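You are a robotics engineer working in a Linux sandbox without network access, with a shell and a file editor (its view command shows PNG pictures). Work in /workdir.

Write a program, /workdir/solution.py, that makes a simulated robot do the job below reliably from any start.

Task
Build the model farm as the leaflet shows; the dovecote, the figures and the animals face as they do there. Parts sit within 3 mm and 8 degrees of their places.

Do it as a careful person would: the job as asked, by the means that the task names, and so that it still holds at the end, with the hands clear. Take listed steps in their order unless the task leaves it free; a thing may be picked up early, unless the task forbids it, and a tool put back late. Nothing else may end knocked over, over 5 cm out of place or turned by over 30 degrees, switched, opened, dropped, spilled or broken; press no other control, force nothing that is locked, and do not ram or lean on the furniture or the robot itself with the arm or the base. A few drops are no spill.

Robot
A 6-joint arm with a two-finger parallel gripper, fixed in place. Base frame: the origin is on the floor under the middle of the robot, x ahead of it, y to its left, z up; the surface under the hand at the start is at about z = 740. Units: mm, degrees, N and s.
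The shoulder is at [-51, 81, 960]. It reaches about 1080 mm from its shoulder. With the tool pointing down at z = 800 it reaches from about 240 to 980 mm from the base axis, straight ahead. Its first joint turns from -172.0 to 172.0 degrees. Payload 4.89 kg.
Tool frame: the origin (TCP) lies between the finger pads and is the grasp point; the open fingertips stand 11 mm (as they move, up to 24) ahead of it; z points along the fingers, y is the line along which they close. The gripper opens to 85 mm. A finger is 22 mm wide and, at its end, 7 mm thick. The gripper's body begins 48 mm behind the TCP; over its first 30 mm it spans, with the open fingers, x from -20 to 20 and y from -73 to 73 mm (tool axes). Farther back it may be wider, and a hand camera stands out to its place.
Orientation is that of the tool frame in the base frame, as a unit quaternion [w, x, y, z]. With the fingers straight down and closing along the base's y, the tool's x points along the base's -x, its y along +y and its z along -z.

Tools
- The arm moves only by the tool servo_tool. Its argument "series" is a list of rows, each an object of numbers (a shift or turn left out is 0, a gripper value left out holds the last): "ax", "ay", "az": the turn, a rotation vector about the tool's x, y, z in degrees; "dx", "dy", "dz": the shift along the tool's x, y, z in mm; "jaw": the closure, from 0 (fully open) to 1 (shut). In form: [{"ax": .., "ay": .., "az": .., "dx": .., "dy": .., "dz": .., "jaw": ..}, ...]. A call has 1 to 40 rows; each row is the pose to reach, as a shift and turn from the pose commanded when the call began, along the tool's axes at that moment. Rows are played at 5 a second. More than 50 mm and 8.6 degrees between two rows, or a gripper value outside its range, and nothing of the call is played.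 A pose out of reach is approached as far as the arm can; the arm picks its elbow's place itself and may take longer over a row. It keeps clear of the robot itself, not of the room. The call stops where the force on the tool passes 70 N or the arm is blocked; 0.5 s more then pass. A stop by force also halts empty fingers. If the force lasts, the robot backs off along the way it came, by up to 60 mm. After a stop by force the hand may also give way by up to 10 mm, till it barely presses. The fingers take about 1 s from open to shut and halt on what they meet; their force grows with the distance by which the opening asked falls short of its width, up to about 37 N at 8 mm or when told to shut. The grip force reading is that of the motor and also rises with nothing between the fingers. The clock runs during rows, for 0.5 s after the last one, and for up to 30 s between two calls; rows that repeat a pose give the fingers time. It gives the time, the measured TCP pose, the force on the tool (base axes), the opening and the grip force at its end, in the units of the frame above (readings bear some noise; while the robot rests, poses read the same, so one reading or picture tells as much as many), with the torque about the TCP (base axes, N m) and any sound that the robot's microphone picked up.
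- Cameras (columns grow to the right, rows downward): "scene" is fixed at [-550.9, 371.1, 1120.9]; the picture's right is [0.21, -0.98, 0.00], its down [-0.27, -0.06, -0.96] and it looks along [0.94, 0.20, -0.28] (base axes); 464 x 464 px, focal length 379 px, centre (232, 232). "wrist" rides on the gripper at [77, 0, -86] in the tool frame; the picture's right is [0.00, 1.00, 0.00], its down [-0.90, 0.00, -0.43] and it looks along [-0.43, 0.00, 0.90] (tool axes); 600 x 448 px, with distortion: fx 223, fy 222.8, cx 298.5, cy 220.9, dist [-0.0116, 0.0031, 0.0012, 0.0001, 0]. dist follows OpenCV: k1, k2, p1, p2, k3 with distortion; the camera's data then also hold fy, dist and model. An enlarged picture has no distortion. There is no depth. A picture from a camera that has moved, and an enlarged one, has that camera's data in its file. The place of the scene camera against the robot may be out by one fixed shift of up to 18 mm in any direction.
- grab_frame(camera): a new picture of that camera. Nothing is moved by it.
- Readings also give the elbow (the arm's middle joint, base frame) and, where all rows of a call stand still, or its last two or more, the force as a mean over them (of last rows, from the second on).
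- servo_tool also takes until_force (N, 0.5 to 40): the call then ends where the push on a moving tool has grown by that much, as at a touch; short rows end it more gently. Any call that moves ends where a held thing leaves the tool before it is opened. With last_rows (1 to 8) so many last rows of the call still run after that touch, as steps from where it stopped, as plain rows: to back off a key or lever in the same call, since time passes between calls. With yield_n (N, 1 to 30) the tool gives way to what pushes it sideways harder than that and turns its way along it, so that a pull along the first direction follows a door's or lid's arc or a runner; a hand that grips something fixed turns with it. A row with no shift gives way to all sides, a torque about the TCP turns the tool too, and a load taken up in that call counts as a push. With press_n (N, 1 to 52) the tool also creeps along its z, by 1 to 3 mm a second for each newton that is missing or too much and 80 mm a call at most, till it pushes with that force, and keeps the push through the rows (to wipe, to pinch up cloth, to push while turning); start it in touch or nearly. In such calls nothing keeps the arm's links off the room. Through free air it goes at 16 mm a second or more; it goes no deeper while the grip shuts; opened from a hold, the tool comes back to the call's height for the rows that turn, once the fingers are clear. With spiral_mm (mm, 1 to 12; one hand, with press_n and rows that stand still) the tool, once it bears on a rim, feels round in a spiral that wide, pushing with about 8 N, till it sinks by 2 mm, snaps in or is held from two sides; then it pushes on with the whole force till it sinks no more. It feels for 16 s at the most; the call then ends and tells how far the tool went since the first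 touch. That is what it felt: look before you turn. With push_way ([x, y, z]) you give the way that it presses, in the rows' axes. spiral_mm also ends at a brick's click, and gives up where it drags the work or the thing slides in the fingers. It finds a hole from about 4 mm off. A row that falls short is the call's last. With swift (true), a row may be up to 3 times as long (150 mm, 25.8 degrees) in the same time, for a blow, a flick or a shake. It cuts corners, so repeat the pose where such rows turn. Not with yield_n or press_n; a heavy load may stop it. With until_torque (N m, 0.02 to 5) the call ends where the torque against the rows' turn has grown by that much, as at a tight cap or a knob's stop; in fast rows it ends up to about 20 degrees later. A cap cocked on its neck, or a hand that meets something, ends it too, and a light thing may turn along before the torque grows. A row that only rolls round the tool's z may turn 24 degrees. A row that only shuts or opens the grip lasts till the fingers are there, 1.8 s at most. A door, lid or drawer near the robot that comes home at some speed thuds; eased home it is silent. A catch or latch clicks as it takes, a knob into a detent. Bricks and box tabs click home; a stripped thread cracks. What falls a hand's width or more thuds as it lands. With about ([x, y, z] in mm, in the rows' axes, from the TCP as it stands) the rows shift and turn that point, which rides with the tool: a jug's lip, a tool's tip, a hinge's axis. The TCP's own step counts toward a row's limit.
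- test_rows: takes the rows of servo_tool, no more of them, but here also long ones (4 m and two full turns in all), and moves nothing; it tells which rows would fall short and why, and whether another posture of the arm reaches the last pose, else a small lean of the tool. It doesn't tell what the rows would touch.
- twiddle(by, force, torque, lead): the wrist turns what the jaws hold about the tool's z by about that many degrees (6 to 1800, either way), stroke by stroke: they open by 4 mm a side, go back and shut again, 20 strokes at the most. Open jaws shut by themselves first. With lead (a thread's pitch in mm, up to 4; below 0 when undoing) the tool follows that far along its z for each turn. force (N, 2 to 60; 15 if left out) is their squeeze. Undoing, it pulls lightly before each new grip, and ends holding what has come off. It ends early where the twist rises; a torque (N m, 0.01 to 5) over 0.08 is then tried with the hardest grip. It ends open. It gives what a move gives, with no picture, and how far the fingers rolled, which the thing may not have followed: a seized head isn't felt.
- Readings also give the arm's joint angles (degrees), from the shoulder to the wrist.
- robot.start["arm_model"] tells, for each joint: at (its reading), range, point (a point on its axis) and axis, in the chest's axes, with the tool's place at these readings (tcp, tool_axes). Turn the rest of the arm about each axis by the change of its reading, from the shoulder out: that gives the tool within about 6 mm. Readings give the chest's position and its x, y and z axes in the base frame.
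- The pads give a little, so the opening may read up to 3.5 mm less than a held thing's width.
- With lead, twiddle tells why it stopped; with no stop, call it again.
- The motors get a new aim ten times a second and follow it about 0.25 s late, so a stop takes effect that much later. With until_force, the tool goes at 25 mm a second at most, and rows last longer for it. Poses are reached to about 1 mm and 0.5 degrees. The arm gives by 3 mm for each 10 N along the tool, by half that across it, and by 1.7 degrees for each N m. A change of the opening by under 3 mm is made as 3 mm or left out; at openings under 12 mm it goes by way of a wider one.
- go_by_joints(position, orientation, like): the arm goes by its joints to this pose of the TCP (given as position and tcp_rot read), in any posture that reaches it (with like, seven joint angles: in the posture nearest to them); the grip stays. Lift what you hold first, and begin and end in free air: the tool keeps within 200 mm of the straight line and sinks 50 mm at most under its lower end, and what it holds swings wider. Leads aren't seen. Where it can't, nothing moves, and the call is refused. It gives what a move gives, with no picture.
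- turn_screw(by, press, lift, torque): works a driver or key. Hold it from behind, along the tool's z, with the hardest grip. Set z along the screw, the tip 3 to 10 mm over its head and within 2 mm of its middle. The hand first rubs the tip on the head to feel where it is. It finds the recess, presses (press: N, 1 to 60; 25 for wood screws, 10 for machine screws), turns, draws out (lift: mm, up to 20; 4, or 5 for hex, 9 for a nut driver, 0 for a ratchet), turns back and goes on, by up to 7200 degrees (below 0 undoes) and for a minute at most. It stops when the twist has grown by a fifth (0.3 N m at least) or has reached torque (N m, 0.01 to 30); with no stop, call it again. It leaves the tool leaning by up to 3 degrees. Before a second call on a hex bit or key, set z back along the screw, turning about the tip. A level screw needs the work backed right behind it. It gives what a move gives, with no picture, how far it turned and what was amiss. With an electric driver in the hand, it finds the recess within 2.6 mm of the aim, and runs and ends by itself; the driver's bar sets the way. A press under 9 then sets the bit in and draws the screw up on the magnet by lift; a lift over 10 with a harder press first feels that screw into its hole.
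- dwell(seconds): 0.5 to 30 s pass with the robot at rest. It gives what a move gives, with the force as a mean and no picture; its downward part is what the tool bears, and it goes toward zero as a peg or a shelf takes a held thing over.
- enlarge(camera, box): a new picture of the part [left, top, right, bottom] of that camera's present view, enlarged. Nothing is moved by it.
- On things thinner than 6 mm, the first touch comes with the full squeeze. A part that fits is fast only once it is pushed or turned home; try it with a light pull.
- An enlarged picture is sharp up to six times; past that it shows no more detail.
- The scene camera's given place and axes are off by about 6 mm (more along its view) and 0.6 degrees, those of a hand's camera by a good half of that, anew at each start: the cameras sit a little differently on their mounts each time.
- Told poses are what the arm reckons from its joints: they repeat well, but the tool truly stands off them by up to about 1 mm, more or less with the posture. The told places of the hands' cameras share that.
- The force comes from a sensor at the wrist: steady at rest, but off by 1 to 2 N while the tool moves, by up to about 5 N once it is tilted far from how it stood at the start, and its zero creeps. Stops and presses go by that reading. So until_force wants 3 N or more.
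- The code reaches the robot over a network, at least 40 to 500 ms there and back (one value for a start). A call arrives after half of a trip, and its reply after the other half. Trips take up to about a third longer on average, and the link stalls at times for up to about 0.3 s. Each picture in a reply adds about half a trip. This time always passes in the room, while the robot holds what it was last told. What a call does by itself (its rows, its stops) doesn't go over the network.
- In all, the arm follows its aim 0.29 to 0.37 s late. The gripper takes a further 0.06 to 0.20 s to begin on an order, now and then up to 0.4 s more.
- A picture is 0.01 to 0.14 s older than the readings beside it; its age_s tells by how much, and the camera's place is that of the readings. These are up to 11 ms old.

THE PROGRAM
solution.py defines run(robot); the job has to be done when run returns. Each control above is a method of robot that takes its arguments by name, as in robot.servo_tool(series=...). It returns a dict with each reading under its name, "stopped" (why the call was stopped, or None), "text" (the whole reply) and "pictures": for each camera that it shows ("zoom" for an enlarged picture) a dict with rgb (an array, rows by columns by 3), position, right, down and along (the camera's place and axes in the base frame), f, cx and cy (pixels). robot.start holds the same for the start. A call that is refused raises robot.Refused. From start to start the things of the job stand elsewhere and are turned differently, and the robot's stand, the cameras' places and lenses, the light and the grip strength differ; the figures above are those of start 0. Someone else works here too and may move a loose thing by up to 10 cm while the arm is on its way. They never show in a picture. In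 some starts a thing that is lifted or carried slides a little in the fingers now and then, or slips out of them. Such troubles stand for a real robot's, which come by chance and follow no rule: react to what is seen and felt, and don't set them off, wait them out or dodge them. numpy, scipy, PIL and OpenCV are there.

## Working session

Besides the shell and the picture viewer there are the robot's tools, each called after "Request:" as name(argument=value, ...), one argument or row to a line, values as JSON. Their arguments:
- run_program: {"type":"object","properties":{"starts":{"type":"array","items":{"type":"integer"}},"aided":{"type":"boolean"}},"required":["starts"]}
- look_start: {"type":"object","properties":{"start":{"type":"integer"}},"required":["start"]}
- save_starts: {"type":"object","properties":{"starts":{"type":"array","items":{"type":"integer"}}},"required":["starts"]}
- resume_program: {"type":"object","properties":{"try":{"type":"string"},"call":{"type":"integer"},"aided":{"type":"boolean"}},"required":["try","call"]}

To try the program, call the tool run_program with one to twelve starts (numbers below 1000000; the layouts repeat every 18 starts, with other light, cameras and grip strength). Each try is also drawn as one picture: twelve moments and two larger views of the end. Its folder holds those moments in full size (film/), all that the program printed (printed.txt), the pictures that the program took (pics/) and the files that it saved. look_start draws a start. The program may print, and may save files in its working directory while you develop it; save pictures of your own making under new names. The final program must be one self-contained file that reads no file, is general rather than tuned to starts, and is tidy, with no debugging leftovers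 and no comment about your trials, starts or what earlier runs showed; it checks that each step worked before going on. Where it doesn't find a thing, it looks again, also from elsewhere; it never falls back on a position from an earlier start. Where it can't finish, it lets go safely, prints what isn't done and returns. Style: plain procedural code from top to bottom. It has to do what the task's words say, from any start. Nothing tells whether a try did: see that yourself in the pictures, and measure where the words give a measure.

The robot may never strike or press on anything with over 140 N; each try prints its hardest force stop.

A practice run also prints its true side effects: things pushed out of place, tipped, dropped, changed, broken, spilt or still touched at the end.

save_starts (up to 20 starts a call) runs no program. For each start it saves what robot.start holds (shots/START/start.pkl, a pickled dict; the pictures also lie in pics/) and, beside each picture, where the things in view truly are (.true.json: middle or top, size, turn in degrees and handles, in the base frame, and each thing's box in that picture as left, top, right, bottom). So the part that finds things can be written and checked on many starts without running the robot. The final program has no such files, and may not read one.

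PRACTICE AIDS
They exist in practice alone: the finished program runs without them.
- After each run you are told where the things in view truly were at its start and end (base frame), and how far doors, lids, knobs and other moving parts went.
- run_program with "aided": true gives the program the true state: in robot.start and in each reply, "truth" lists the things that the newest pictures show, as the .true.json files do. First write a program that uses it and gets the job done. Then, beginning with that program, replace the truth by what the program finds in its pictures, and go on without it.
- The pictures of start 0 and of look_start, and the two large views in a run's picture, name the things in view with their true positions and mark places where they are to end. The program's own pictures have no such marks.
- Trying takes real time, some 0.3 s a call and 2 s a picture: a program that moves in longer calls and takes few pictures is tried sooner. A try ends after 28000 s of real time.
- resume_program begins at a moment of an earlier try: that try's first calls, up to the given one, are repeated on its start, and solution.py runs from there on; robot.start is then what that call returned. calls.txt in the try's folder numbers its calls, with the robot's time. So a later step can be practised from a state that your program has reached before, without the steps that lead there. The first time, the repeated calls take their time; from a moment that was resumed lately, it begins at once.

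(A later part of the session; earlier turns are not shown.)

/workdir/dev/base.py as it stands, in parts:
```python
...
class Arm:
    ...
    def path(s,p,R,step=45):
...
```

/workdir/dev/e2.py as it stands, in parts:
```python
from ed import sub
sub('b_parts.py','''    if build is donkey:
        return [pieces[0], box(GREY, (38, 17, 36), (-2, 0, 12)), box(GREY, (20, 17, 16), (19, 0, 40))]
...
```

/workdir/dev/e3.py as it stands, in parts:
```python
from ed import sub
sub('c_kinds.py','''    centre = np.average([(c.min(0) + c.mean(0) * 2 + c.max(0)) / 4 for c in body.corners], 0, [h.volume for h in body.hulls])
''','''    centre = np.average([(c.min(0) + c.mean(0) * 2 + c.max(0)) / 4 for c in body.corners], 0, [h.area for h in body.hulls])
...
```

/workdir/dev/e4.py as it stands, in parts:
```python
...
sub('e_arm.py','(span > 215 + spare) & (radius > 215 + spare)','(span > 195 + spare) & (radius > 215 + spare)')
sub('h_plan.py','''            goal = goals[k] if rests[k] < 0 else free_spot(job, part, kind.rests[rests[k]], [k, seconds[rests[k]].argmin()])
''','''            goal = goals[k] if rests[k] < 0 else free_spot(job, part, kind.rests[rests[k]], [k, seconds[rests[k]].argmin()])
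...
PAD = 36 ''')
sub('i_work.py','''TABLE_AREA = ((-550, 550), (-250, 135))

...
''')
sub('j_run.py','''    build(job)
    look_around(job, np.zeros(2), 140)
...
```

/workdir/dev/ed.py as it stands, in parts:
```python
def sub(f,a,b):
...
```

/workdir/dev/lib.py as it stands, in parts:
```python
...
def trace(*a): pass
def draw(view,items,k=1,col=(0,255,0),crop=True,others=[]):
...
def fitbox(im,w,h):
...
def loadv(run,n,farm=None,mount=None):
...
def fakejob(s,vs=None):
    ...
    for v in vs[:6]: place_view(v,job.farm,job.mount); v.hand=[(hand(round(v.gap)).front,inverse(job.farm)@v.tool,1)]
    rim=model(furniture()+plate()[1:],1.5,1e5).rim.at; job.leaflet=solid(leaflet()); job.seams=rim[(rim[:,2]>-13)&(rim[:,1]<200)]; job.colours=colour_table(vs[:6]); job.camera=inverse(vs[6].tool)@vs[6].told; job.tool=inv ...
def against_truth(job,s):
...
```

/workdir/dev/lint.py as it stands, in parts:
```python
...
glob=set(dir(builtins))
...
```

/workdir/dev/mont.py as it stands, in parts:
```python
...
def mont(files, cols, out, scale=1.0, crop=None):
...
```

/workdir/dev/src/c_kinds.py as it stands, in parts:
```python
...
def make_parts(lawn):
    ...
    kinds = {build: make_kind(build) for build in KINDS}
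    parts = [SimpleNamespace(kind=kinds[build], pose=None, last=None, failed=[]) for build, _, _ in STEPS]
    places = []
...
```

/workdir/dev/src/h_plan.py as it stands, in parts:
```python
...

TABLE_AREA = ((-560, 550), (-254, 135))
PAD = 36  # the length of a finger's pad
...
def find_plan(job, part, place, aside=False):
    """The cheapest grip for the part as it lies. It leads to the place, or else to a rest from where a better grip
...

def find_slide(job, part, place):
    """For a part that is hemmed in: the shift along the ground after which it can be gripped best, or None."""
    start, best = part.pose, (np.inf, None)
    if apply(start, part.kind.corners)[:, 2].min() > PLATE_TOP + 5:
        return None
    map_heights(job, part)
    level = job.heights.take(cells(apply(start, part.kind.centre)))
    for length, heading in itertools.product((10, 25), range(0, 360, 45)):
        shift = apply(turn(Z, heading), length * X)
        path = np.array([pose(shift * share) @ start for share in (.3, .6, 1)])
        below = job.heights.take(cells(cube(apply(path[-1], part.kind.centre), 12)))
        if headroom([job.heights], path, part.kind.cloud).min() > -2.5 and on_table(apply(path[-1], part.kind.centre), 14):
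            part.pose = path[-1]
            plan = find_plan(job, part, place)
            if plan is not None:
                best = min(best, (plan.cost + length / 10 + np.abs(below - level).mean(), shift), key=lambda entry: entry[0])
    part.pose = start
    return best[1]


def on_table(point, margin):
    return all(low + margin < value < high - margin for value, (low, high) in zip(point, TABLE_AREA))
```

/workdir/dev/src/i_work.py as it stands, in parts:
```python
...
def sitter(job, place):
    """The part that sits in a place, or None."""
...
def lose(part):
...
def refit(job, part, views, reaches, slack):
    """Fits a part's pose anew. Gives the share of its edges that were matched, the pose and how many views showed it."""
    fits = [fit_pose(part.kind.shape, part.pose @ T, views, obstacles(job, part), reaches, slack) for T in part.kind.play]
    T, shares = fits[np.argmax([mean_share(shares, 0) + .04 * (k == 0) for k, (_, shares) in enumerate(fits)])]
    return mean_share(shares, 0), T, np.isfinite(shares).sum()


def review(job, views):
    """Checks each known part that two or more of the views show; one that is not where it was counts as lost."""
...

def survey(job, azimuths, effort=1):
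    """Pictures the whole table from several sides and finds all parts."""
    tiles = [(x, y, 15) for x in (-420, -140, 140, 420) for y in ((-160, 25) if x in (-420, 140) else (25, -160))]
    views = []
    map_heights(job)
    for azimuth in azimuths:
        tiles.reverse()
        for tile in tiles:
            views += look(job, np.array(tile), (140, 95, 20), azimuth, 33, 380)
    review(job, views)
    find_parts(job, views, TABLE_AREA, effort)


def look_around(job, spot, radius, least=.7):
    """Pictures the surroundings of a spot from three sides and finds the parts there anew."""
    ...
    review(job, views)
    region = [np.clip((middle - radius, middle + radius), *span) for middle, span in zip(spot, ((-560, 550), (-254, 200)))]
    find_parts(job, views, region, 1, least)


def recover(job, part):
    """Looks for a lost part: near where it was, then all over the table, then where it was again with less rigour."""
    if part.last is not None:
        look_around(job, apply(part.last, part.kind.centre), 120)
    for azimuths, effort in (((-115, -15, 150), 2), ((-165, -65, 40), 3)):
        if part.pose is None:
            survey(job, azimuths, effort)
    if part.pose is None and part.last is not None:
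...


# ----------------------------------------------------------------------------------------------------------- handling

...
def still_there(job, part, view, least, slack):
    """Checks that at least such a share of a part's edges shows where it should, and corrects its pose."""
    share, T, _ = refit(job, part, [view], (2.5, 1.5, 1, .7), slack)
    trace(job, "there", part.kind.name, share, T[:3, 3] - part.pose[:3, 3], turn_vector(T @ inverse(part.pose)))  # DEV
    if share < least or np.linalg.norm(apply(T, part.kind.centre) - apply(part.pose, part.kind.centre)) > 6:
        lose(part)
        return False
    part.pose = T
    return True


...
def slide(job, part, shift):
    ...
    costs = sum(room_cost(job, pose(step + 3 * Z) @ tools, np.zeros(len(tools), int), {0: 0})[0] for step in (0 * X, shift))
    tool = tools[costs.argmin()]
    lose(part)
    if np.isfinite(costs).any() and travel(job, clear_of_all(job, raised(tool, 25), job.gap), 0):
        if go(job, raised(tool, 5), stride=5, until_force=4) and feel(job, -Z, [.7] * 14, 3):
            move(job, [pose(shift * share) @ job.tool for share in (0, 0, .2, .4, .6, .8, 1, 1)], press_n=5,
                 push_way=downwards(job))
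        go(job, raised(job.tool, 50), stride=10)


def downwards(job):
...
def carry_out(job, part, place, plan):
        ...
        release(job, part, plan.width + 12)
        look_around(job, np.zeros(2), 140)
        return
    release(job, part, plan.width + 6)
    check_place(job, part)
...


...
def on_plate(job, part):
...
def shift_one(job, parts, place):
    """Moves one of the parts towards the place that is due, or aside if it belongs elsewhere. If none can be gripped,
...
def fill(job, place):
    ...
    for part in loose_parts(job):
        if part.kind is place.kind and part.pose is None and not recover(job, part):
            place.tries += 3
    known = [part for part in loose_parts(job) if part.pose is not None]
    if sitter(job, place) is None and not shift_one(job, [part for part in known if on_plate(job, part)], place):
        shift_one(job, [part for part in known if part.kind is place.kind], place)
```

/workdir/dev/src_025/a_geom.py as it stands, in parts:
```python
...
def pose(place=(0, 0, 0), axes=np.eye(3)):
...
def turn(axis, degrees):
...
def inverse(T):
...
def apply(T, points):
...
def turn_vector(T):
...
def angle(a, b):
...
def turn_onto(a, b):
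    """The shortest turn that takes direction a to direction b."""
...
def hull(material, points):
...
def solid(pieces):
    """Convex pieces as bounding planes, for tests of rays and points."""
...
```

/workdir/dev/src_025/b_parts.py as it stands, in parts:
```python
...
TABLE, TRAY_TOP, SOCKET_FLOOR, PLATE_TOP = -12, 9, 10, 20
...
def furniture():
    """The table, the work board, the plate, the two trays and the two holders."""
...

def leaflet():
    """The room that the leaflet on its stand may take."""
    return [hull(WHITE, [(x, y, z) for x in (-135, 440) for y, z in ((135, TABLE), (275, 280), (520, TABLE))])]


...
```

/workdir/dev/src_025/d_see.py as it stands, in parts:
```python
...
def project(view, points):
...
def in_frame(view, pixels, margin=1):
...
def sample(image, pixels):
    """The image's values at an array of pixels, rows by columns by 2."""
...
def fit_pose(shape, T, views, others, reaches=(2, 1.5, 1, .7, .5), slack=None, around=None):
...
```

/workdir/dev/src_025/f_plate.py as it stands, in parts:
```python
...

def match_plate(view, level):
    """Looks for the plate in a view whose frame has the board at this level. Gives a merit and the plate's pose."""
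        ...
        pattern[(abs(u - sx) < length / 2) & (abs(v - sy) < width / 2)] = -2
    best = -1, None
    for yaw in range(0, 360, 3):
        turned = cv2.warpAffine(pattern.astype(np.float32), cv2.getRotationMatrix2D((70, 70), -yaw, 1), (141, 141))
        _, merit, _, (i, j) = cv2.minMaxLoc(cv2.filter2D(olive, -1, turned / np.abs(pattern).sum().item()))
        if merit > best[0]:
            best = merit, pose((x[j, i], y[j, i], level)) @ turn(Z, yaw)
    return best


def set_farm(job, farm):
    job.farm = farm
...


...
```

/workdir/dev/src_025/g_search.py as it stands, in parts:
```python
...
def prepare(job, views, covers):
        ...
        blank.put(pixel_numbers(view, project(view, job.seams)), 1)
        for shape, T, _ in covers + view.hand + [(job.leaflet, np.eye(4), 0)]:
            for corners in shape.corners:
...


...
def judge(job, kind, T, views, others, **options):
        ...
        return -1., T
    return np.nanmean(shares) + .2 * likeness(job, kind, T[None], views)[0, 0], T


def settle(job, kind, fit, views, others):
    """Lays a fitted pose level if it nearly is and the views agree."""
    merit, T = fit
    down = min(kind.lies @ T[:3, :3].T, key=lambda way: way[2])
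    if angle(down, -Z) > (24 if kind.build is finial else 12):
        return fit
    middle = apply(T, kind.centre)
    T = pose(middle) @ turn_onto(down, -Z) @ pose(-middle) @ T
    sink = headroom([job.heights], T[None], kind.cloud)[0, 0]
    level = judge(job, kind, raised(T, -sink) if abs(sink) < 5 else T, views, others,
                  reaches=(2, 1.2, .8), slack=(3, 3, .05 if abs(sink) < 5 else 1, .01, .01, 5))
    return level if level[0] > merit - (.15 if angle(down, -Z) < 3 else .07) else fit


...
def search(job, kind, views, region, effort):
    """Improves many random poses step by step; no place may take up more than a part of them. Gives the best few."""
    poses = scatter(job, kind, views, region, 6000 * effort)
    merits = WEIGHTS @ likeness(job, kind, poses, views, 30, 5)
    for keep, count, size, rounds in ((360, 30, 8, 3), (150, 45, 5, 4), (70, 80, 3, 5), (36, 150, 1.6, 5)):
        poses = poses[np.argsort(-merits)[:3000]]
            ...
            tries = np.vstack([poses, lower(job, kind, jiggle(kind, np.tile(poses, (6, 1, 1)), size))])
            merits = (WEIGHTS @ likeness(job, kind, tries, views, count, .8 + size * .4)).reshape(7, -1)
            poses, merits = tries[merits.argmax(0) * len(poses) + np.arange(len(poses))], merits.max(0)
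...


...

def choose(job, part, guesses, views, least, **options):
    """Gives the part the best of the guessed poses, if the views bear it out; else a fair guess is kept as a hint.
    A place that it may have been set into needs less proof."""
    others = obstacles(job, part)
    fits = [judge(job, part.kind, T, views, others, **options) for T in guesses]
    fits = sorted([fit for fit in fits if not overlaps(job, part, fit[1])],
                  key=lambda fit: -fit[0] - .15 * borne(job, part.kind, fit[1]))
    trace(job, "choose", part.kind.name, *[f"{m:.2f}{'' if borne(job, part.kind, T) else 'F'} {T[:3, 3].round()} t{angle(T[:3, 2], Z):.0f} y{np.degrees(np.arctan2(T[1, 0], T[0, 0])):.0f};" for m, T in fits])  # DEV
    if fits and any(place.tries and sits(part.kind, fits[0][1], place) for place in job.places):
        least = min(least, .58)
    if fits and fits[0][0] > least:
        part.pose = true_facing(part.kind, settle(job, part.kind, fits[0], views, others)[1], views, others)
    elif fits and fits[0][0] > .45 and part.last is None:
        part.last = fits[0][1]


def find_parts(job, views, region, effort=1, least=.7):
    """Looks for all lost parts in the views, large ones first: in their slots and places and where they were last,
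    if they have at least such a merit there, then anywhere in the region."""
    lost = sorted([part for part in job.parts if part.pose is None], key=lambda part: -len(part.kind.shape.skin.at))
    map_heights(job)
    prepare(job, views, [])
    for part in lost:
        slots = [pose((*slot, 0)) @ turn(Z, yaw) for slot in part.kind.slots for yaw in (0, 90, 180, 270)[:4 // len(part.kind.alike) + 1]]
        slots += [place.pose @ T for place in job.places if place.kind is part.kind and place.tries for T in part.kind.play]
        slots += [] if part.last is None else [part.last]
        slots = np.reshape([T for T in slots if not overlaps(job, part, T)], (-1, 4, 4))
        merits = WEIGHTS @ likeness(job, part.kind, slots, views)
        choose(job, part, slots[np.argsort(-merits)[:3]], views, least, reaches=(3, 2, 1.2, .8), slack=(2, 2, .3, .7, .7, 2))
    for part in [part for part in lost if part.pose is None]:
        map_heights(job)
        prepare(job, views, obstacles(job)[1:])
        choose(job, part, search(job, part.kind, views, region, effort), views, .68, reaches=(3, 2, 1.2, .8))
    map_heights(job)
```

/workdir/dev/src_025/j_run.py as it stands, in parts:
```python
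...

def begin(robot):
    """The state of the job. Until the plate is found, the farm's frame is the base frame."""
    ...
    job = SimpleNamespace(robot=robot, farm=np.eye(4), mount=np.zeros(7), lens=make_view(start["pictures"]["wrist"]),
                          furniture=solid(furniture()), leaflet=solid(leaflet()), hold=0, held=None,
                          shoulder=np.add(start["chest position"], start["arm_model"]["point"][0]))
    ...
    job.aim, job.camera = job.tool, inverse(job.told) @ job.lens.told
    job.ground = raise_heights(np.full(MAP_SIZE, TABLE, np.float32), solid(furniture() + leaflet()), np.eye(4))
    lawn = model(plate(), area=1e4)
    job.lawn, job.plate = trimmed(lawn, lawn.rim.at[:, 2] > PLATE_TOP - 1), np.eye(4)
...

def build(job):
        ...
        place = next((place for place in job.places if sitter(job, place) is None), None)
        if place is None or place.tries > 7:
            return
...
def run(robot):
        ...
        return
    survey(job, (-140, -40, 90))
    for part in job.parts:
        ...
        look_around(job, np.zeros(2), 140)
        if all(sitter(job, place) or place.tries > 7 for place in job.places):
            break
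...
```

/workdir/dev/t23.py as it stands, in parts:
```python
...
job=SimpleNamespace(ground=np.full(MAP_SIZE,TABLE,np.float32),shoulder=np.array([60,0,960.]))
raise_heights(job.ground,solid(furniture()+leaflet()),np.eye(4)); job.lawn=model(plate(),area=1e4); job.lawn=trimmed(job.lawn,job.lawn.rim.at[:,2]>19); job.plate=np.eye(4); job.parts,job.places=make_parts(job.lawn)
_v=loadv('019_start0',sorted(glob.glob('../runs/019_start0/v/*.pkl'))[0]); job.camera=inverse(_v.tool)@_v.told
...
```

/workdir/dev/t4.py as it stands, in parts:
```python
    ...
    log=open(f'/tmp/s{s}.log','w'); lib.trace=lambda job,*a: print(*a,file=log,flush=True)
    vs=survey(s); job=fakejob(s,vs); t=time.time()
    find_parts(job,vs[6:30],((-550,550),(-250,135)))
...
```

```bash
cd /workdir/dev && python - <<'E'
from ed import sub
sub('b_parts.py','''def leaflet():
    """The room that the leaflet on its stand may take."""
    return [hull(WHITE, [(x, y, z) for x in (-135, 440) for y, z in ((135, TABLE), (275, 280), (520, TABLE))])]
''','''def leaflet(width):
    """The room for the leaflet on its stand, from the middle of its lower edge."""
    return [hull(WHITE, [(x, y, z) for x in (-width / 2, width / 2) for y, z in ((-4, 0), (116, 285), (330, 0))])]
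''')
sub('f_plate.py','''def set_farm(job, farm):''','''def set_leaflet(job, T, width):
    """Maps the ground with the leaflet at this pose. The pictures on it, above where parts may lie, are to be ignored."""
    job.ground = raise_heights(np.full(MAP_SIZE, TABLE, np.float32), job.furniture, np.eye(4))
    raise_heights(job.ground, solid(leaflet(width)), T)
    job.leaflet = solid(leaflet(width)), T @ pose((0, 25, 50)), 0


def find_leaflet(job, views):
    """Looks for the leaflet's white lower edge on the table, and maps the leaflet there if it shows clearly."""
    x, y = np.meshgrid(np.arange(-200, 520, 2.), np.arange(60, 360, 2.))
    total, seen = 0, 0
    for view in views:
        pixels = project(view, np.dstack([x, y, 0 * x + TABLE]))
        shown = in_frame(view, pixels) & (view.eye[1] < 100)
        total, seen = total + shown * np.log(sample(view.rgb, pixels)[..., 2] + 8.), seen + shown
    white = total / np.maximum(seen, 1)
    white = np.float32((white - np.median(white[seen > 0])) * (seen > 0))
    u, v = np.meshgrid(*[np.arange(-230, 231, 2)] * 2)
    merit, T = match_pattern(white, np.where((abs(u) < 211) & (v > 0), 1, -1) * (abs(v) < 10), x, y, range(-30, 31))
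    trace(job, "leaflet", merit, T[:2, 3], turn_vector(T)[2])  # DEV
    if merit > .3:
        set_leaflet(job, raised(T, TABLE), 460)


def set_farm(job, farm):''')
sub('f_plate.py','''    best = -1, None
    for yaw in range(0, 360, 3):
        turned = cv2.warpAffine(pattern.astype(np.float32), cv2.getRotationMatrix2D((70, 70), -yaw, 1), (141, 141))
        _, merit, _, (i, j) = cv2.minMaxLoc(cv2.filter2D(olive, -1, turned / np.abs(pattern).sum().item()))
        if merit > best[0]:
            best = merit, pose((x[j, i], y[j, i], level)) @ turn(Z, yaw)
    return best
''','''    merit, T = match_pattern(olive, pattern, x, y, range(0, 360, 3))
    return merit, raised(T, level)
''')
sub('f_plate.py','''def match_plate(view, level):''','''def match_pattern(image, pattern, x, y, yaws):
    """Where a square pattern fits best into an image whose pixels lie at x and y: a merit and the pose."""
    best, middle = (-np.inf, np.eye(4)), len(pattern) // 2
    pattern = np.float32(pattern / np.abs(pattern).sum())
    for yaw in yaws:
        turned = cv2.warpAffine(pattern, cv2.getRotationMatrix2D((middle, middle), -yaw, 1), pattern.shape)
        _, merit, _, (i, j) = cv2.minMaxLoc(cv2.filter2D(image, -1, turned, borderType=cv2.BORDER_CONSTANT))
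        if merit > best[0]:
            best = merit, pose((x[j, i], y[j, i], 0)) @ turn(Z, yaw)
    return best


def match_plate(view, level):''')
sub('g_search.py',"view.hand + [(job.leaflet, np.eye(4), 0)]:","view.hand + [job.leaflet]:")
sub('g_search.py','''    """Gives the part the best of the guessed poses, if the views bear it out; else a fair guess is kept as a hint.
    A place that it may have been set into needs less proof."""''','''    """Gives the part the best of the guessed poses, if the views bear it out; else a fair guess is kept as a hint.
    A place that it may have been set into needs less proof, a pose in which nothing known bears it needs more."""''')
sub('g_search.py','''        least = min(least, .58)
''','''        least = min(least, .58)
    elif fits and not borne(job, part.kind, fits[0][1]):
        least = .95
''')
sub('h_plan.py',"TABLE_AREA = ((-560, 550), (-254, 135))","TABLE_AREA = ((-560, 550), (-254, 300))")
sub('i_work.py','''    return mean_share(shares, 0), T, np.isfinite(shares).sum()''','''    return mean_share(shares, 0), true_facing(part.kind, T, views, others), np.isfinite(shares).sum()''')
sub('i_work.py','''    fits = [fit_pose(part.kind.shape, part.pose @ T, views, obstacles(job, part), reaches, slack) for T in part.kind.play]''','''    others = obstacles(job, part)
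    fits = [fit_pose(part.kind.shape, part.pose @ T, views, others, reaches, slack) for T in part.kind.play]''')
sub('i_work.py','''def survey(job, azimuths, effort=1):
    """Pictures the whole table from several sides and finds all parts."""
    tiles = [(x, y, 15) for x in (-420, -140, 140, 420) for y in ((-160, 25) if x in (-420, 140) else (25, -160))]
    views = []
    map_heights(job)
    for azimuth in azimuths:
        tiles.reverse()
        for tile in tiles:
            views += look(job, np.array(tile), (140, 95, 20), azimuth, 33, 380)
    review(job, views)
    find_parts(job, views, TABLE_AREA, effort)
''','''def survey(job, azimuths, rows, effort):
    """Pictures the table in rows of tiles from several sides and finds all parts."""
    tiles = [(x, y, 15) for x in (-420, -140, 140, 420) for y in rows[::1 if x in (-420, 140) else -1]]
    views = []
    map_heights(job)
    for azimuth in azimuths:
        tiles.reverse()
        for tile in tiles:
            views += look(job, np.array(tile), (140, 95, 20), azimuth, 33, 380)
    if effort == 1:
        find_leaflet(job, views)
    review(job, views)
    find_parts(job, views, (TABLE_AREA[0], (rows[0] - 94, rows[-1] + 110)), effort)
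''')
sub('i_work.py',"zip(spot, ((-560, 550), (-254, 200)))]","zip(spot, TABLE_AREA)]")
sub('i_work.py','''        look_around(job, apply(part.last, part.kind.centre), 120)
    for azimuths, effort in (((-115, -15, 150), 2), ((-165, -65, 40), 3)):
        if part.pose is None:
            survey(job, azimuths, effort)''','''        look_around(job, apply(part.last, part.kind.centre), 130)
    for azimuths, effort in (((-115, -15, 150), 2), ((-165, -65, 40), 3)):
        if part.pose is None:
            survey(job, azimuths, (-160, 10, 180), effort)''')
sub('i_work.py','''    if share < least or np.linalg.norm(apply(T, part.kind.centre) - apply(part.pose, part.kind.centre)) > 6:
        lose(part)
        return False
    part.pose = T
    return True
''','''    if share < least or np.linalg.norm(apply(T, part.kind.centre) - apply(part.pose, part.kind.centre)) > 6:
        lose(part)
        return False
    turned, part.pose = angle(T[:3, 0], part.pose[:3, 0]) > 45, T
    return not turned
''')
sub('i_work.py','''    """Checks that at least such a share of a part's edges shows where it should, and corrects its pose."""''','''    """Checks that at least such a share of a part's edges shows where it should, and that it faces as was thought.
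    Corrects its pose."""''')
sub('i_work.py','''        look_around(job, np.zeros(2), 140)
        return
''','''        for spot in (apply(part.last, part.kind.centre), 0 * X):
            look_around(job, spot, 140)
        return
''')
sub('i_work.py','''    if sitter(job, place) is None and not shift_one(job, [part for part in known if on_plate(job, part)], place):
        shift_one(job, [part for part in known if part.kind is place.kind], place)
''','''    fallen, due = [part for part in known if on_plate(job, part)], [part for part in known if part.kind is place.kind]
    if not (sitter(job, place) or shift_one(job, fallen, place) or shift_one(job, due, place)):
        place.tries += 2
        for part in due:
            lose(part)
''')
sub('j_run.py',"furniture=solid(furniture()), leaflet=solid(leaflet()), hold=0","furniture=solid(furniture()), hold=0")
sub('j_run.py',"    job.ground = raise_heights(np.full(MAP_SIZE, TABLE, np.float32), solid(furniture() + leaflet()), np.eye(4))\n","    set_leaflet(job, pose((152, 139, TABLE)), 575)  # all the room that it may take\n")
sub('j_run.py',"survey(job, (-140, -40, 90))","survey(job, (-140, -40, 90), (-160, 25), 1)")
sub('j_run.py',"place is None or place.tries > 7","place is None or place.tries > TRIES")
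sub('j_run.py',"sitter(job, place) or place.tries > 7","sitter(job, place) or place.tries > TRIES")
sub('j_run.py',"def begin(robot):","TRIES = 11  # for each place\n\n\ndef begin(robot):")
E
sed -i 's/raise_heights(job.ground,solid(furniture()+leaflet()),np.eye(4));/job.furniture=solid(furniture()); set_leaflet(job,pose((152,139,TABLE)),575);/; s/ job.leaflet=solid(leaflet());//' lib.py t23.py t5.py
python build.py; python lint.py | tail -3
cat > st.py <<'E'
# the job's state at a moment of a run, rebuilt offline
import os; os.environ['OMP_NUM_THREADS']=os.environ['OPENBLAS_NUM_THREADS']='1'
from lib import *
import lib,re
cv2.setNumThreads(1)
def state(run,t_end):
    fs=sorted(glob.glob(f'/workdir/runs/{run}/v/*.pkl')); vs=[loadv(run,f) for f in fs[:31]]
    job=fakejob(0,vs[:1]+vs[2:]); find_leaflet(job,vs[7:])
    c=f'/tmp/st_{run}.pkl'
    if not os.path.exists(c):
        find_parts(job,vs[7:],((-560,550),(-254,135))); pickle.dump([p.pose for p in job.parts],open(c,'wb'))
    for p,T in zip(job.parts,pickle.load(open(c,'rb'))): p.pose=T
    snaps=[]; cur=None
    for l in open(f'/workdir/runs/{run}/trace.txt'):
        m=re.match(r'\[(\d+)s',l)
        if m and int(m[1])>=t_end: break
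        if l.startswith('  snap'): snaps.append(int(l.split()[1]))
        m=re.search(r'PLAN (.*) (True|False) (.*)',l)
        if m:
            n=[float(x) for x in re.findall(r'-?\d+\.?\d*',m[3])]; fr,to=np.array(n[-6:-3]),np.array(n[-3:])
            cur=min([p for p in job.parts if p.kind.name==m[1]],key=lambda p:20 if p.pose is None else np.linalg.norm(p.pose[:3,3]-fr)); lose(cur); stage=0
        if '] down' in l: stage=1
        if '] there' in l and stage: cur.pose=pose(to)
    map_heights(job); return job,cur,snaps
if __name__=='__main__':
    run,t,n,x,y,r=sys.argv[1],*map(int,sys.argv[2:7])
    job,part,snaps=state(run,t)
    if len(sys.argv)>7: part=next(p for p in job.parts if p.kind.name==sys.argv[7] and p.pose is None)
    vs=[loadv(run,k) for k in snaps[-n:]]
    lib.trace=lambda job,*a: print(*[np.round(x,1) if isinstance(x,np.ndarray) else x for x in a][:5])
    find_parts(job,vs,((x-r,x+r),(y-r,y+r)))
    if part.pose is not None:
        place=next(p for p in job.places if p.kind is part.kind and sitter(job,p) is None)
        pl=find_plan(job,part,place); print('plan',pl and (pl.final,round(pl.cost),pl.width),'' if pl else find_slide(job,part,place))
        pickle.dump([p.pose for p in job.parts],open('/tmp/last_state.pkl','wb'))
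E
grep -n "choose cypress" ../runs/026_start3602/trace.txt | sed -n 3,6p | cut -c1-100;  grep -n "choose cypress" ../runs/026_start3607/trace.txt | sed -n 3,6p | cut -c1-100; grep "choose short" ../runs/026_start3614/trace.txt | sed -n 4,8p | cut -c1-100; grep "choose long" ../runs/026_start3611/trace.txt | sed -n 2,9p | cut -c1-100
```

```text
2088 lines
shadows viewpoint {'distance'}
shadows look {'distance'}
unused {'run'}
918:[1162s real 1111 cpu 86] choose cypress -1.00 [375.  10.   0.] t0 y0; -1.00 [375.  10.   0.] t0 
919:[1162s real 1112 cpu 87] choose cypress 0.60F [-237.   73.  112.] t97 y64; 0.54F [-228.   68.  1
940:[1177s real 1126 cpu 88] choose cypress 0.10F [232.  34. 122.] t4 y124; -0.09 [375.   9.  -0.] t
941:[1177s real 1127 cpu 88] choose cypress 0.55F [266. 126. 214.] t95 y179; 0.52F [228. 125. 209.] 
576:[762s real 715 cpu 64] choose cypress -1.00 [375.  80.   0.] t0 y0; -1.00 [375.  80.   0.] t0 y9
577:[762s real 716 cpu 64] choose cypress 0.55F [ 75. 116. 190.] t93 y-90; 0.47F [ 84. 119. 173.] t8
592:[778s real 729 cpu 65] choose cypress -0.01 [375.  80.   0.] t0 y-0; -0.02 [375.  80.   0.] t0 y
593:[778s real 730 cpu 66] choose cypress 0.29 [377. 124.  24.] t96 y-53; 0.29 [293. 120.  25.] t97 
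[182s real 197 cpu 26] choose short wall -1.00 [-390.   80.    0.] t0 y0; -1.00 [-390.   80.    0.] 
[182s real 198 cpu 27] choose short wall 0.51 [ 71. 119.  19.] t84 y90; 0.48 [101. 119.   3.] t5 y90
[198s real 210 cpu 28] choose short wall -1.00 [-390.   80.    0.] t0 y0; -1.00 [-390.   80.    0.] 
[198s real 211 cpu 29] choose short wall 0.42 [-130.  134.   15.] t91 y-89; 0.39 [-42. 131.  21.] t9
[271s real 286 cpu 33] choose short wall 0.09 [-390.    5.   -0.] t0 y89; 0.03 [-388.    4.    0.] t
[400s real 379 cpu 40] choose long wall 0.40 [-74.  71.  10.] t0 y0; 0.43F [-130.   74.  149.] t0 y-
[400s real 380 cpu 41] choose long wall 0.80F [-120.  104.  142.] t89 y-155; 0.56 [-177.  105.   69.
[418s real 398 cpu 42] choose long wall 0.25 [-75.  69.  10.] t0 y0; 0.13 [-275.   80.    0.] t0 y-0
[418s real 398 cpu 43] choose long wall 0.84F [-111.  187.  175.] t88 y153; 0.67 [-193.   98.   21.]
[453s real 424 cpu 44] choose long wall 0.22 [-73.  70.  10.] t0 y-0; 0.30F [-110.  187.  175.] t88 
[453s real 425 cpu 45] choose long wall 0.81 [-202.   99.   19.] t107 y-173; 0.61 [-214.  169.    1.
[468s real 439 cpu 47] choose long wall 0.63 [-202.   99.   19.] t107 y-173; 0.29 [-74.  70.  10.] t
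[468s real 440 cpu 48] choose long wall 0.51 [-73. 132.  71.] t91 y-70; 0.45 [-33. 128.  81.] t105 y
```

```bash
cd /workdir/dev && (python st.py 026_start3602 1162 4 270 60 130 | cut -c1-200; python st.py 026_start3611 453 4 -180 110 130 | cut -c1-200) > /tmp/a.txt 2>&1 & cd /workdir/dev; (python st.py 026_start3607 778 4 330 90 130 | cut -c1-200; python st.py 026_start3614 198 4 -60 90 130 | cut -c1-200) > /tmp/b.txt 2>&1; wait; cat /tmp/a.txt /tmp/b.txt
```

```text
choose cypress -1.00 [375.  10.   0.] t0 y0; -1.00 [375.  10.   0.] t0 y90; -1.00 [375.  10.   0.] t0 y-1;
choose cypress 0.99F [285. 110.  39.] t116 y104; 0.75 [286.  96.  26.] t95 y68; -1.00F [285. 108.  39.] t118 y-94;
plan (np.False_, 45, np.int64(24)) 
choose long wall 0.08 [-275.   81.   -0.] t0 y-0; 0.08 [-275.   81.   -0.] t0 y-0; 0.04 [-275.   80.   -0.] t0 y90;
choose long wall 1.24 [-170.  103.   18.] t107 y-173; 1.23 [-179.  174.   -4.] t73 y7; 1.23 [-170.  103.   18.] t107 y7;
plan None None
choose dovecote foot -0.10 [220.  64.   0.] t0 y-0; -0.11 [220.  64.   0.] t0 y-0; -0.12 [220.  65.   0.] t0 y-90;
choose cypress -0.03 [375.  80.   0.] t0 y0; -0.04 [375.  80.   0.] t0 y90; -0.04 [375.  80.   0.] t0 y-0;
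choose dovecote foot 0.70F [326. 189. 215.] t94 y169; 0.53F [276. 216. 169.] t90 y81; 0.44F [316. 214. 178.] t94 y-134;
choose cypress 1.02 [376. 150.   1.] t90 y-96; 0.93 [376. 150.   2.] t91 y84; 0.92 [376. 150.   1.] t90 y-97;
plan None None
choose short wall -1.00 [-390.   80.    0.] t0 y0; -1.00 [-390.   80.    0.] t0 y90; -1.00 [-390.   80.    0.] t0 y180;
choose short wall 0.67 [-41. 173.  65.] t157 y175; 0.58 [-44. 180.  45.] t110 y-1; 0.61F [-41. 182.  41.] t95 y-4;
```

```bash
cd /workdir/dev && python - <<'E'
from ed import sub
s=open('src/h_plan.py').read()
i=s.index('def find_slide'); j=s.index('def on_table')
s=s[:i]+'''def find_slide(job, part, place):
    """For a part that is hemmed in: a short shift along the ground after which it can be gripped well, or None."""
    kind, start, found = part.kind, part.pose, []
    if apply(start, kind.corners)[:, 2].min() > PLATE_TOP + 5:
        return None
    map_heights(job, part)
    middle, least = apply(start, kind.centre), min(headroom([job.heights], start[None], kind.cloud)[0, 0], 0) - 2.5
    for length in (10, 25, 50, 90, 140):
        for shift in [apply(turn(Z, heading), length * X) for heading in range(0, 360, 45)]:
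            path = np.array([pose(shift * share) @ start for share in np.linspace(0, 1, 8)])
            if headroom([job.heights], path, kind.cloud).min() > least and on_table(middle + shift, 14):
                part.pose = path[-1] if length < 40 else lower(job, kind, levelled(kind, path[-1])[None])[0]
                plan = find_plan(job, part, place)
                steps = np.abs(job.heights.take(cells(cube(middle + shift, 12))) - job.heights.take(cells(middle)))
                found += [] if plan is None else [(plan.cost + length / 10 + steps.mean(), shift)]
        if found and length > 10:
            break
    part.pose = start
    return min(found, key=lambda entry: entry[0])[1] if found else None


'''+s[j:]
open('src/h_plan.py','w').write(s)
sub('g_search.py','''def settle(job, kind, fit, views, others):
    """Lays a fitted pose level if it nearly is and the views agree."""
    merit, T = fit
    down = min(kind.lies @ T[:3, :3].T, key=lambda way: way[2])
    if angle(down, -Z) > (24 if kind.build is finial else 12):
        return fit
    middle = apply(T, kind.centre)
    T = pose(middle) @ turn_onto(down, -Z) @ pose(-middle) @ T
''','''def levelled(kind, T):
    """The pose, turned about the part's centre till it has a face to lie on at the bottom."""
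    middle = apply(T, kind.centre)
    return pose(middle) @ turn_onto(min(kind.lies @ T[:3, :3].T, key=lambda way: way[2]), -Z) @ pose(-middle) @ T


def settle(job, kind, fit, views, others):
    """Lays a fitted pose level if it nearly is and the views agree."""
    merit, T = fit[0], levelled(kind, fit[1])
    tilt = np.linalg.norm(turn_vector(T @ inverse(fit[1])))
    if tilt > (24 if kind.build is finial else 12):
        return fit
''')
sub('g_search.py',"(.15 if angle(down, -Z) < 3 else .07)","(.15 if tilt < 3 else .07)")
sub('f_plate.py',"T @ pose((0, 25, 50)), 0","T @ pose((0, 38, 80)), 0")
sub('i_work.py',"for share in (0, 0, .2, .4, .6, .8, 1, 1)], press_n=5,\n                 push_way=downwards(job))","for share in shares], press_n=5, push_way=downwards(job))")
sub('i_work.py',"""    tool = tools[costs.argmin()]
    lose(part)""","""    tool, shares = tools[costs.argmin()], np.r_[0, np.linspace(0, 1, 5 + int(np.linalg.norm(shift) / 7)), 1]
    part.pose = pose(shift) @ part.pose
    lose(part)""")
E
sed -i 's/find_parts(job,vs,((x-r,x+r),(y-r,y+r)))/t=time.time(); find_parts(job,vs,((x-r,x+r),(y-r,y+r)))/; s/find_slide(job,part,place))/find_slide(job,part,place),round(time.time()-t))/' st.py
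(python st.py 026_start3602 1162 4 270 60 130 | cut -c1-200; python st.py 026_start3611 453 4 -180 110 130 | cut -c1-200) > /tmp/a.txt 2>&1 & cd /workdir/dev; (python st.py 026_start3607 778 4 330 90 130 | cut -c1-200; python st.py 026_start3614 198 4 -60 90 130 | cut -c1-200;  python st.py 026_start3614 271 24 0 0 560 | cut -c1-200) > /tmp/b.txt 2>&1; wait; cat /tmp/a.txt /tmp/b.txt | grep -v " -[01]\.[0-9][0-9] \[.* -[01]\.[0-9][0-9] \["
```

```text
choose cypress 1.01F [286. 141.  -1.] t62 y-55; 0.88F [280. 141.  -1.] t57 y71; 0.76F [262. 138.  -4.] t44 y-101;
plan (np.False_, 26, np.int64(24))  5
choose long wall 0.08 [-275.   81.   -0.] t0 y-0; 0.08 [-275.   81.   -0.] t0 y-0; 0.04 [-275.   80.   -0.] t0 y90;
choose long wall 1.24 [-170.  103.   18.] t107 y7; 1.24 [-170.  103.   18.] t107 y-173; 1.23 [-170.  103.   18.] t107 y-173;
plan None [-50.   0.   0.] 7
choose dovecote foot 0.69F [340. 188. 219.] t94 y15; 0.60F [281. 224. 188.] t101 y31; 0.49F [280. 212. 168.] t90 y81;
choose cypress 0.95 [376. 150.   2.] t90 y-96; 0.94 [376. 150.   2.] t91 y-95; 0.93 [376. 150.   2.] t91 y-95;
plan None [-25.   0.   0.] 14
choose short wall 0.81 [-41. 183.  52.] t131 y175; 0.71 [-41. 177.  61.] t148 y-4; 0.68 [-42. 160.  66.] t161 y-4;
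plan (np.False_, 22, np.int64(12))  3
choose short wall 0.05 [-388.    4.    0.] t0 y1; 0.04 [-388.    4.    0.] t0 y0; 0.03 [-388.    4.    0.] t0 y-180;
choose short wall 0.82F [-353.  388.   22.] t106 y-92; 0.81F [-363.  416.    4.] t87 y-85; 0.66 [-51. 176.  63.] t149 y-166;
```

```bash
cd /workdir/dev && cat > t30.py <<'E'
from st import *
ims=[]
for run,t,x,y in (('026_start3602',1162,270,60),('026_start3614',198,-60,90)):
    job,part,snaps=state(run,t); vs=[loadv(run,k) for k in snaps[-4:]]
    find_parts(job,vs,((x-130,x+130),(y-130,y+130)))
    print([ (t['name'],t['centre'],t['tilt']) for t in vs[0].truth if part.kind.name.split()[-1] in t['name']][:2], apply(job.farm@part.pose,part.kind.shape.middle))
    for v in vs: ims.append(fitbox(draw(v,[(part.kind.shape,part.pose)],2,others=obstacles(job,part)),330,330))
mont(ims,4,'m1.png')
E
python t30.py
```

```text
[('model cypress', [884.0, 156.0, 807.0], 0), ('model cypress', [835.0, 291.0, 753.0], 90)] [819.62 281.44 776.87]
[('long barn wall', [424.0, 686.0, 789.0], 0), ('short barn wall', [495.0, 557.0, 799.0], 0)] [638.95 573.24 776.94]
```

View /workdir/dev/m1.png

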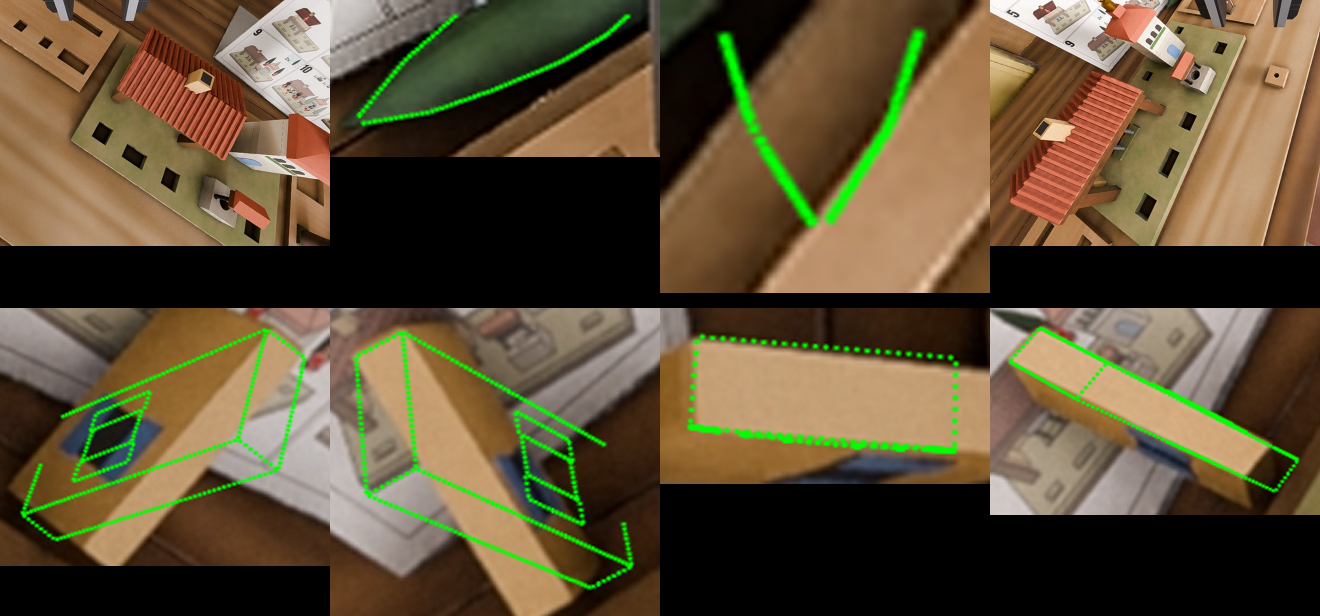

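```bash
cd /workdir/dev && python - <<'E'
from ed import sub
sub('g_search.py',"    return np.nanmean(shares) + .2 * likeness(job, kind, T[None], views)[0, 0], T","    return np.nanmean(shares) + .2 * likeness(job, kind, T[None], views)[0, 0] - .3 * (np.isfinite(shares).sum() < 2), T")
s=open('src/g_search.py').read()
i=s.index('def choose(')
s=s[:i]+'''def choose(job, part, guesses, views, least, **options):
    """Gives the part the best of the guessed poses, if the views bear it out. Gives the best one's merit and pose.

    A place that the part may have been set into needs less proof, a pose in which nothing known bears it needs more.
    """
    others = obstacles(job, part)
    fits = [judge(job, part.kind, T, views, others, **options) for T in guesses]
    fits = sorted([fit for fit in fits if not overlaps(job, part, fit[1])],
                  key=lambda fit: -fit[0] - .15 * borne(job, part.kind, fit[1]))
    trace(job, "choose", part.kind.name, *[f"{m:.2f}{'' if borne(job, part.kind, T) else 'F'} {T[:3, 3].round()} t{angle(T[:3, 2], Z):.0f} y{np.degrees(np.arctan2(T[1, 0], T[0, 0])):.0f};" for m, T in fits])  # DEV
    merit, T = fits[0] if fits else (-1, np.eye(4))
    if any(place.tries and sits(part.kind, T, place) for place in job.places):
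        least = min(least, .58)
    elif not borne(job, part.kind, T):
        least = .95
    if merit > least:
        part.pose = true_facing(part.kind, settle(job, part.kind, fits[0], views, others)[1], views, others)
    return merit, T


def find_parts(job, views, region, effort=1, least=.68):
    """Looks for all lost parts in the views, large ones first: in their slots and places, then where they were last
    and anywhere in the region. There, a find with a middling merit is noted as a hint, to be looked at closely."""
    lost = sorted([part for part in job.parts if part.pose is None], key=lambda part: -len(part.kind.shape.skin.at))
    map_heights(job)
    prepare(job, views, [])
    for part in lost:
        kind, part.hint = part.kind, None
        slots = [pose((*slot, 0)) @ turn(Z, yaw) for slot in kind.slots for yaw in range(0, 360, 90)[:4 // len(kind.alike) + 1]]
        slots += [place.pose @ T for place in job.places if place.kind is kind and place.tries for T in kind.play]
        slots = np.reshape([T for T in slots if not overlaps(job, part, T)], (-1, 4, 4))
        slots = slots[np.argsort(-WEIGHTS @ likeness(job, kind, slots, views))[:3]]
        choose(job, part, slots, views, least + .02, reaches=(3, 2, 1.2, .8), slack=(2, 2, .3, .7, .7, 2))
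    for part in [part for part in lost if part.pose is None]:
        map_heights(job)
        prepare(job, views, obstacles(job)[1:])
        guesses = search(job, part.kind, views, region, effort) + ([] if part.last is None else [part.last])
        merit, T = choose(job, part, guesses, views, least, reaches=(3, 2, 1.2, .8))
        part.hint = T if .45 < merit < 1 and borne(job, part.kind, T) else None
    map_heights(job)
'''
open('src/g_search.py','w').write(s)
sub('c_kinds.py',"pose=None, last=None, failed=[]","pose=None, last=None, hint=None, failed=[]")
s=open('src/i_work.py').read()
i=s.index('def look_around('); j=s.index('# ----------------------------------------------------------------------------------------------------------- handling')
s=s[:i]+'''def look_around(job, spot, radius, **options):
    """Pictures the surroundings of a spot from four sides and finds the parts there anew."""
    views = []
    map_heights(job)
    for azimuth, slant in ((-150, 35), (-30, 35), (90, 20), (-90, 42)):
        views += look(job, np.r_[spot[:2], 20], (radius + 30, radius + 30, 20), azimuth, slant, 230 + radius)
    review(job, views)
    region = [np.clip((middle - radius, middle + radius), *span) for middle, span in zip(spot, TABLE_AREA)]
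    find_parts(job, views, region, **options)


def make_sure(job, part):
    """Follows up a hint of a part, if there is one. Tells whether the part's pose is known then."""
    if part.hint is not None:
        lose(part)
        look_around(job, apply(part.hint, part.kind.centre), 70, effort=3)
        part.hint = None
    return part.pose is not None


def recover(job, part):
    """Tells whether a part's pose is known or can be found: near where it was, then all over the table, then where it
    was again with less rigour."""
    last = part.last
    if not make_sure(job, part) and last is not None:
        look_around(job, apply(last, part.kind.centre), 130)
    for azimuths, effort in (((-115, -15, 150), 2), ((-165, -65, 40), 3)):
        if not make_sure(job, part):
            survey(job, azimuths, (-160, 10, 180), effort)
    if not make_sure(job, part) and last is not None:
        look_around(job, apply(last, part.kind.centre), 60, least=.45)
        part.hint = None
    return part.pose is not None


'''+s[j:]
open('src/i_work.py','w').write(s)
sub('i_work.py',"        if part.kind is place.kind and part.pose is None and not recover(job, part):","        if (part.kind is place.kind or part.pose is not None and on_plate(job, part)) and not recover(job, part):")
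sub('j_run.py',"""        if part.pose is None:
            recover(job, part)""","""        recover(job, part)""")
E
grep -n "def search" -A14 src/g_search.py | tail -3; python build.py; python lint.py | tail -2; sed -i 's/find_parts(job,vs,((x-r,x+r),(y-r,y+r)))/find_parts(job,vs,((x-r,x+r),(y-r,y+r)),3 if r<80 else 1)/' st.py; python st.py 026_start3614 198 4 -45 160 70 | cut -c1-200 & (python t4.py 2 14 5 | cut -c1-200; cp ref_bak/* ref/); wait; grep -h choose /tmp/s2.log /tmp/s14.log /tmp/s5.log | awk -F';' 'NF>4{print substr($1,8,30)}' | tr '\n' '|'
```

```text
242-            poses, merits = tries[merits.argmax(0) * len(poses) + np.arange(len(poses))], merits.max(0)
243-    return distinct(kind, poses, merits)
244-
2108 lines
shadows look {'distance'}
unused {'run'}
choose short wall -1.00 [-390.   80.    0.] t0 y0; -1.00 [-390.   80.    0.] t0 y90; -1.00 [-390.   80.    0.] t0 y180;
choose short wall 0.69 [-42. 163.  65.] t158 y-5; 0.66 [-42. 157.  65.] t166 y-4; 0.67F [-44. 182.  53.] t127 y1;
plan (np.False_, 25, np.int64(12))  4
2 12s ['beam MISSING', 'beam None']
14 13s []
5 13s ['beam d0.9 dt3 dy0']
barn roof 0.97 [-305. -119.   |dovecote loft 1.31 [ 200. -150|dovecote roof 1.28 [ 285. -155|beam 0.52F [285. 163. 126.] t7|short wall 0.91 [-295.  -37.  |canopy 1.02 [ 394. -109.    7.|finial 1.09 [  71. -144.    1.|barn roof 0.92 [-305. -119.   |dovecote loft 1.22 [ 200. -149|dovecote roof 1.18 [ 285. -154|beam 1.04 [ -31. -163.   12.] |short wall 1.07 [-422. -100.  |donkey 0.74 [-338. -211.   -2.|canopy 1.13 [ 435. -233.   35.|finial 1.08 [  75. -131.    1.|barn roof 0.95 [-362. -115.   |dovecote loft 1.14 [ 200. -150|dovecote roof 1.14 [ 285. -155|beam 1.03 [ -33. -155.   11.] |short wall 1.10 [-418.   -4.  |donkey 1.00 [-212.  -79.    1.|canopy 0.84 [ 405.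 -227.    1.|finial 1.03 [  72. -168.    0.|
```

```bash
cd /workdir/dev && python - <<'E'
from ed import sub
sub('b_parts.py',"((-4, 0), (116, 285), (330, 0))","((1, 0), (123, 285), (330, 0))")
sub('j_run.py',"pose((152, 139, TABLE))","pose((152, 132, TABLE))")
sub('g_search.py','''    poses = scatter(job, kind, views, region, 6000 * effort)
    merits = WEIGHTS @ likeness(job, kind, poses, views, 30, 5)
''','''    def rate(poses, count, reach):
        on_leaflet = job.ground.take(cells(spread(poses, kind.centre[None])[:, 0])) > 35
        return WEIGHTS @ likeness(job, kind, poses, views, count, reach) - on_leaflet

    poses = scatter(job, kind, views, region, 6000 * effort)
    merits = rate(poses, 30, 5)
''')
sub('g_search.py',"merits = (WEIGHTS @ likeness(job, kind, tries, views, count, .8 + size * .4)).reshape(7, -1)","merits = rate(tries, count, .8 + size * .4).reshape(7, -1)")
sub('f_plate.py',"T @ pose((0, 38, 80)), 0","T @ pose((0, 33, 80)), 0")
E
sed -i 's/152,139/152,132/' lib.py t23.py t5.py; sed -i 's/job=fakejob(s,vs); t=/job=fakejob(s,vs); find_leaflet(job,vs[6:30]); t=/' t4.py
python build.py; (python st.py 026_start3614 198 4 -45 160 70 | cut -c1-200;python st.py 026_start3607 778 4 330 90 130 | cut -c1-200; python t4.py 0 1 3 4 6 7 8 ) > /tmp/a.txt & (python t4.py 2 14 5 9 10 11 12 13 15 16 17 | cut -c1-200); wait; cat /tmp/a.txt; cp ref_bak/* ref/
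```

```text
2112 lines
2 12s ['beam d1.2 dt5 dy0']
14 14s []
5 14s ['beam d0.9 dt3 dy0']
9 14s []
10 12s []
11 16s []
12 13s []
13 15s []
15 14s []
16 14s []
17 14s []
choose short wall -1.00 [-390.   80.    0.] t0 y0; -1.00 [-390.   80.    0.] t0 y90; -1.00 [-390.   80.    0.] t0 y180;
choose short wall 1.03 [-45. 186.  48.] t125 y4; 0.85 [-40. 185.  49.] t128 y175; 0.82 [-40. 185.  48.] t125 y-4;
plan (np.False_, 22, np.int64(12))  4
choose dovecote foot -0.10 [220.  64.   0.] t0 y-0; -0.12 [220.  65.   0.] t0 y-90; -0.12 [221.  65.   0.] t0 y90;
choose cypress -0.04 [375.  80.   0.] t0 y90; -0.04 [375.  80.   0.] t0 y-0;
choose dovecote foot 0.53F [194. 193.  34.] t27 y-99; 0.45F [157. 193.  69.] t96 y91; 0.30F [192. 211.  77.] t116 y61;
choose cypress 1.02 [376. 150.   1.] t90 y-96; 0.95 [376. 150.   1.] t90 y-96; 0.84 [376. 152.  -0.] t88 y-94;
plan None None 17
0 14s ['beam d413.4 dt11 dy33']
1 13s ['beam d0.6 dt4 dy0']
3 13s ['beam d480.9 dt14 dy0']
4 15s []
6 15s []
7 14s ['beam d2.5 dt4 dy1']
8 14s []
```

```bash
cd /workdir/dev && grep "choose beam" /tmp/s0.log /tmp/s3.log /tmp/s7.log /tmp/s2.log | cut -c1-230; cat > t31.py <<'E'
from st import *
job,part,snaps=state('026_start3607',778)
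vs=[loadv('026_start3607',k) for k in snaps[-4:]]
find_parts(job,vs,((300,460),(50,200)))
part=[p for p in job.parts if p.kind.name=='cypress' and p.pose is not None and p.pose[1,3]>130][0]; place=[p for p in job.places if p.kind is part.kind][1]
print(part.pose.round(2)[:3].tolist(), [p.pose[:3,3].round().tolist() for p in job.parts if p.pose is not None and p.pose[0,3]>180])
map_heights(job,part); start=part.pose
for dx in (0,-25,-50,-90,-140,-200,50,90,140):
    part.pose=pose((dx,0,0))@start; map_heights(job,part); h=headroom([job.heights],part.pose[None],part.kind.cloud)[0,0]; pl=find_plan(job,part,place); print(dx,round(h,1),pl and round(pl.cost))
E
python t31.py
```

```text
/tmp/s0.log:choose beam
/tmp/s0.log:choose beam 0.77 [ 25. 179.  14.] t172 y17; 0.74 [207. 135.   3.] t150 y0; 0.64 [-50. 129.  -5.] t53 y180; 0.62F [-46. 134.  11.] t61 y-163; 0.54F [-61. 141.  14.] t71 y6;
/tmp/s3.log:choose beam
/tmp/s3.log:choose beam 0.77 [207. 154.   0.] t104 y176; 0.82F [232. 159.  16.] t165 y-10; 0.66 [152. 133.  -5.] t42 y-180; 0.74F [152. 127.   0.] t52 y-177; 0.58F [201. 144.  44.] t148 y-154;
/tmp/s7.log:choose beam
/tmp/s7.log:choose beam 0.89 [-117. -170.    2.] t4 y-9; 0.88 [-117. -172.   12.] t178 y172; 0.65 [139. 132.  -4.] t44 y-3; 0.65 [-119. -168.    4.] t16 y173; 0.72F [-118. -174.   19.] t132 y172;
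/tmp/s2.log:choose beam
/tmp/s2.log:choose beam 0.79 [ -40. -216.   -1.] t16 y15; 0.77 [226. 156.   7.] t72 y175; 0.68F [344. 138.  13.] t151 y-179; 0.30F [307. 171. 106.] t56 y-175; 0.23F [334. 166.  81.] t81 y154;
[[-0.1, -0.0, -0.99, 375.72], [-0.99, 0.03, 0.1, 150.2], [0.03, 1.0, -0.0, 1.27]] [[376.0, 150.0, 1.0], [375.0, 11.0, -0.0], [300.0, -122.0, 0.0], [210.0, -20.0, 1.0], [265.0, -20.0, 1.0], [320.0, -9.0, 0.0]]
0 0.7 28
-25 0.7 24
-50 0.7 20
-90 0.7 20
-140 0.7 29
-200 0.7 27
50 -4.9 None
90 -17.6 29
140 -11.3 25
```

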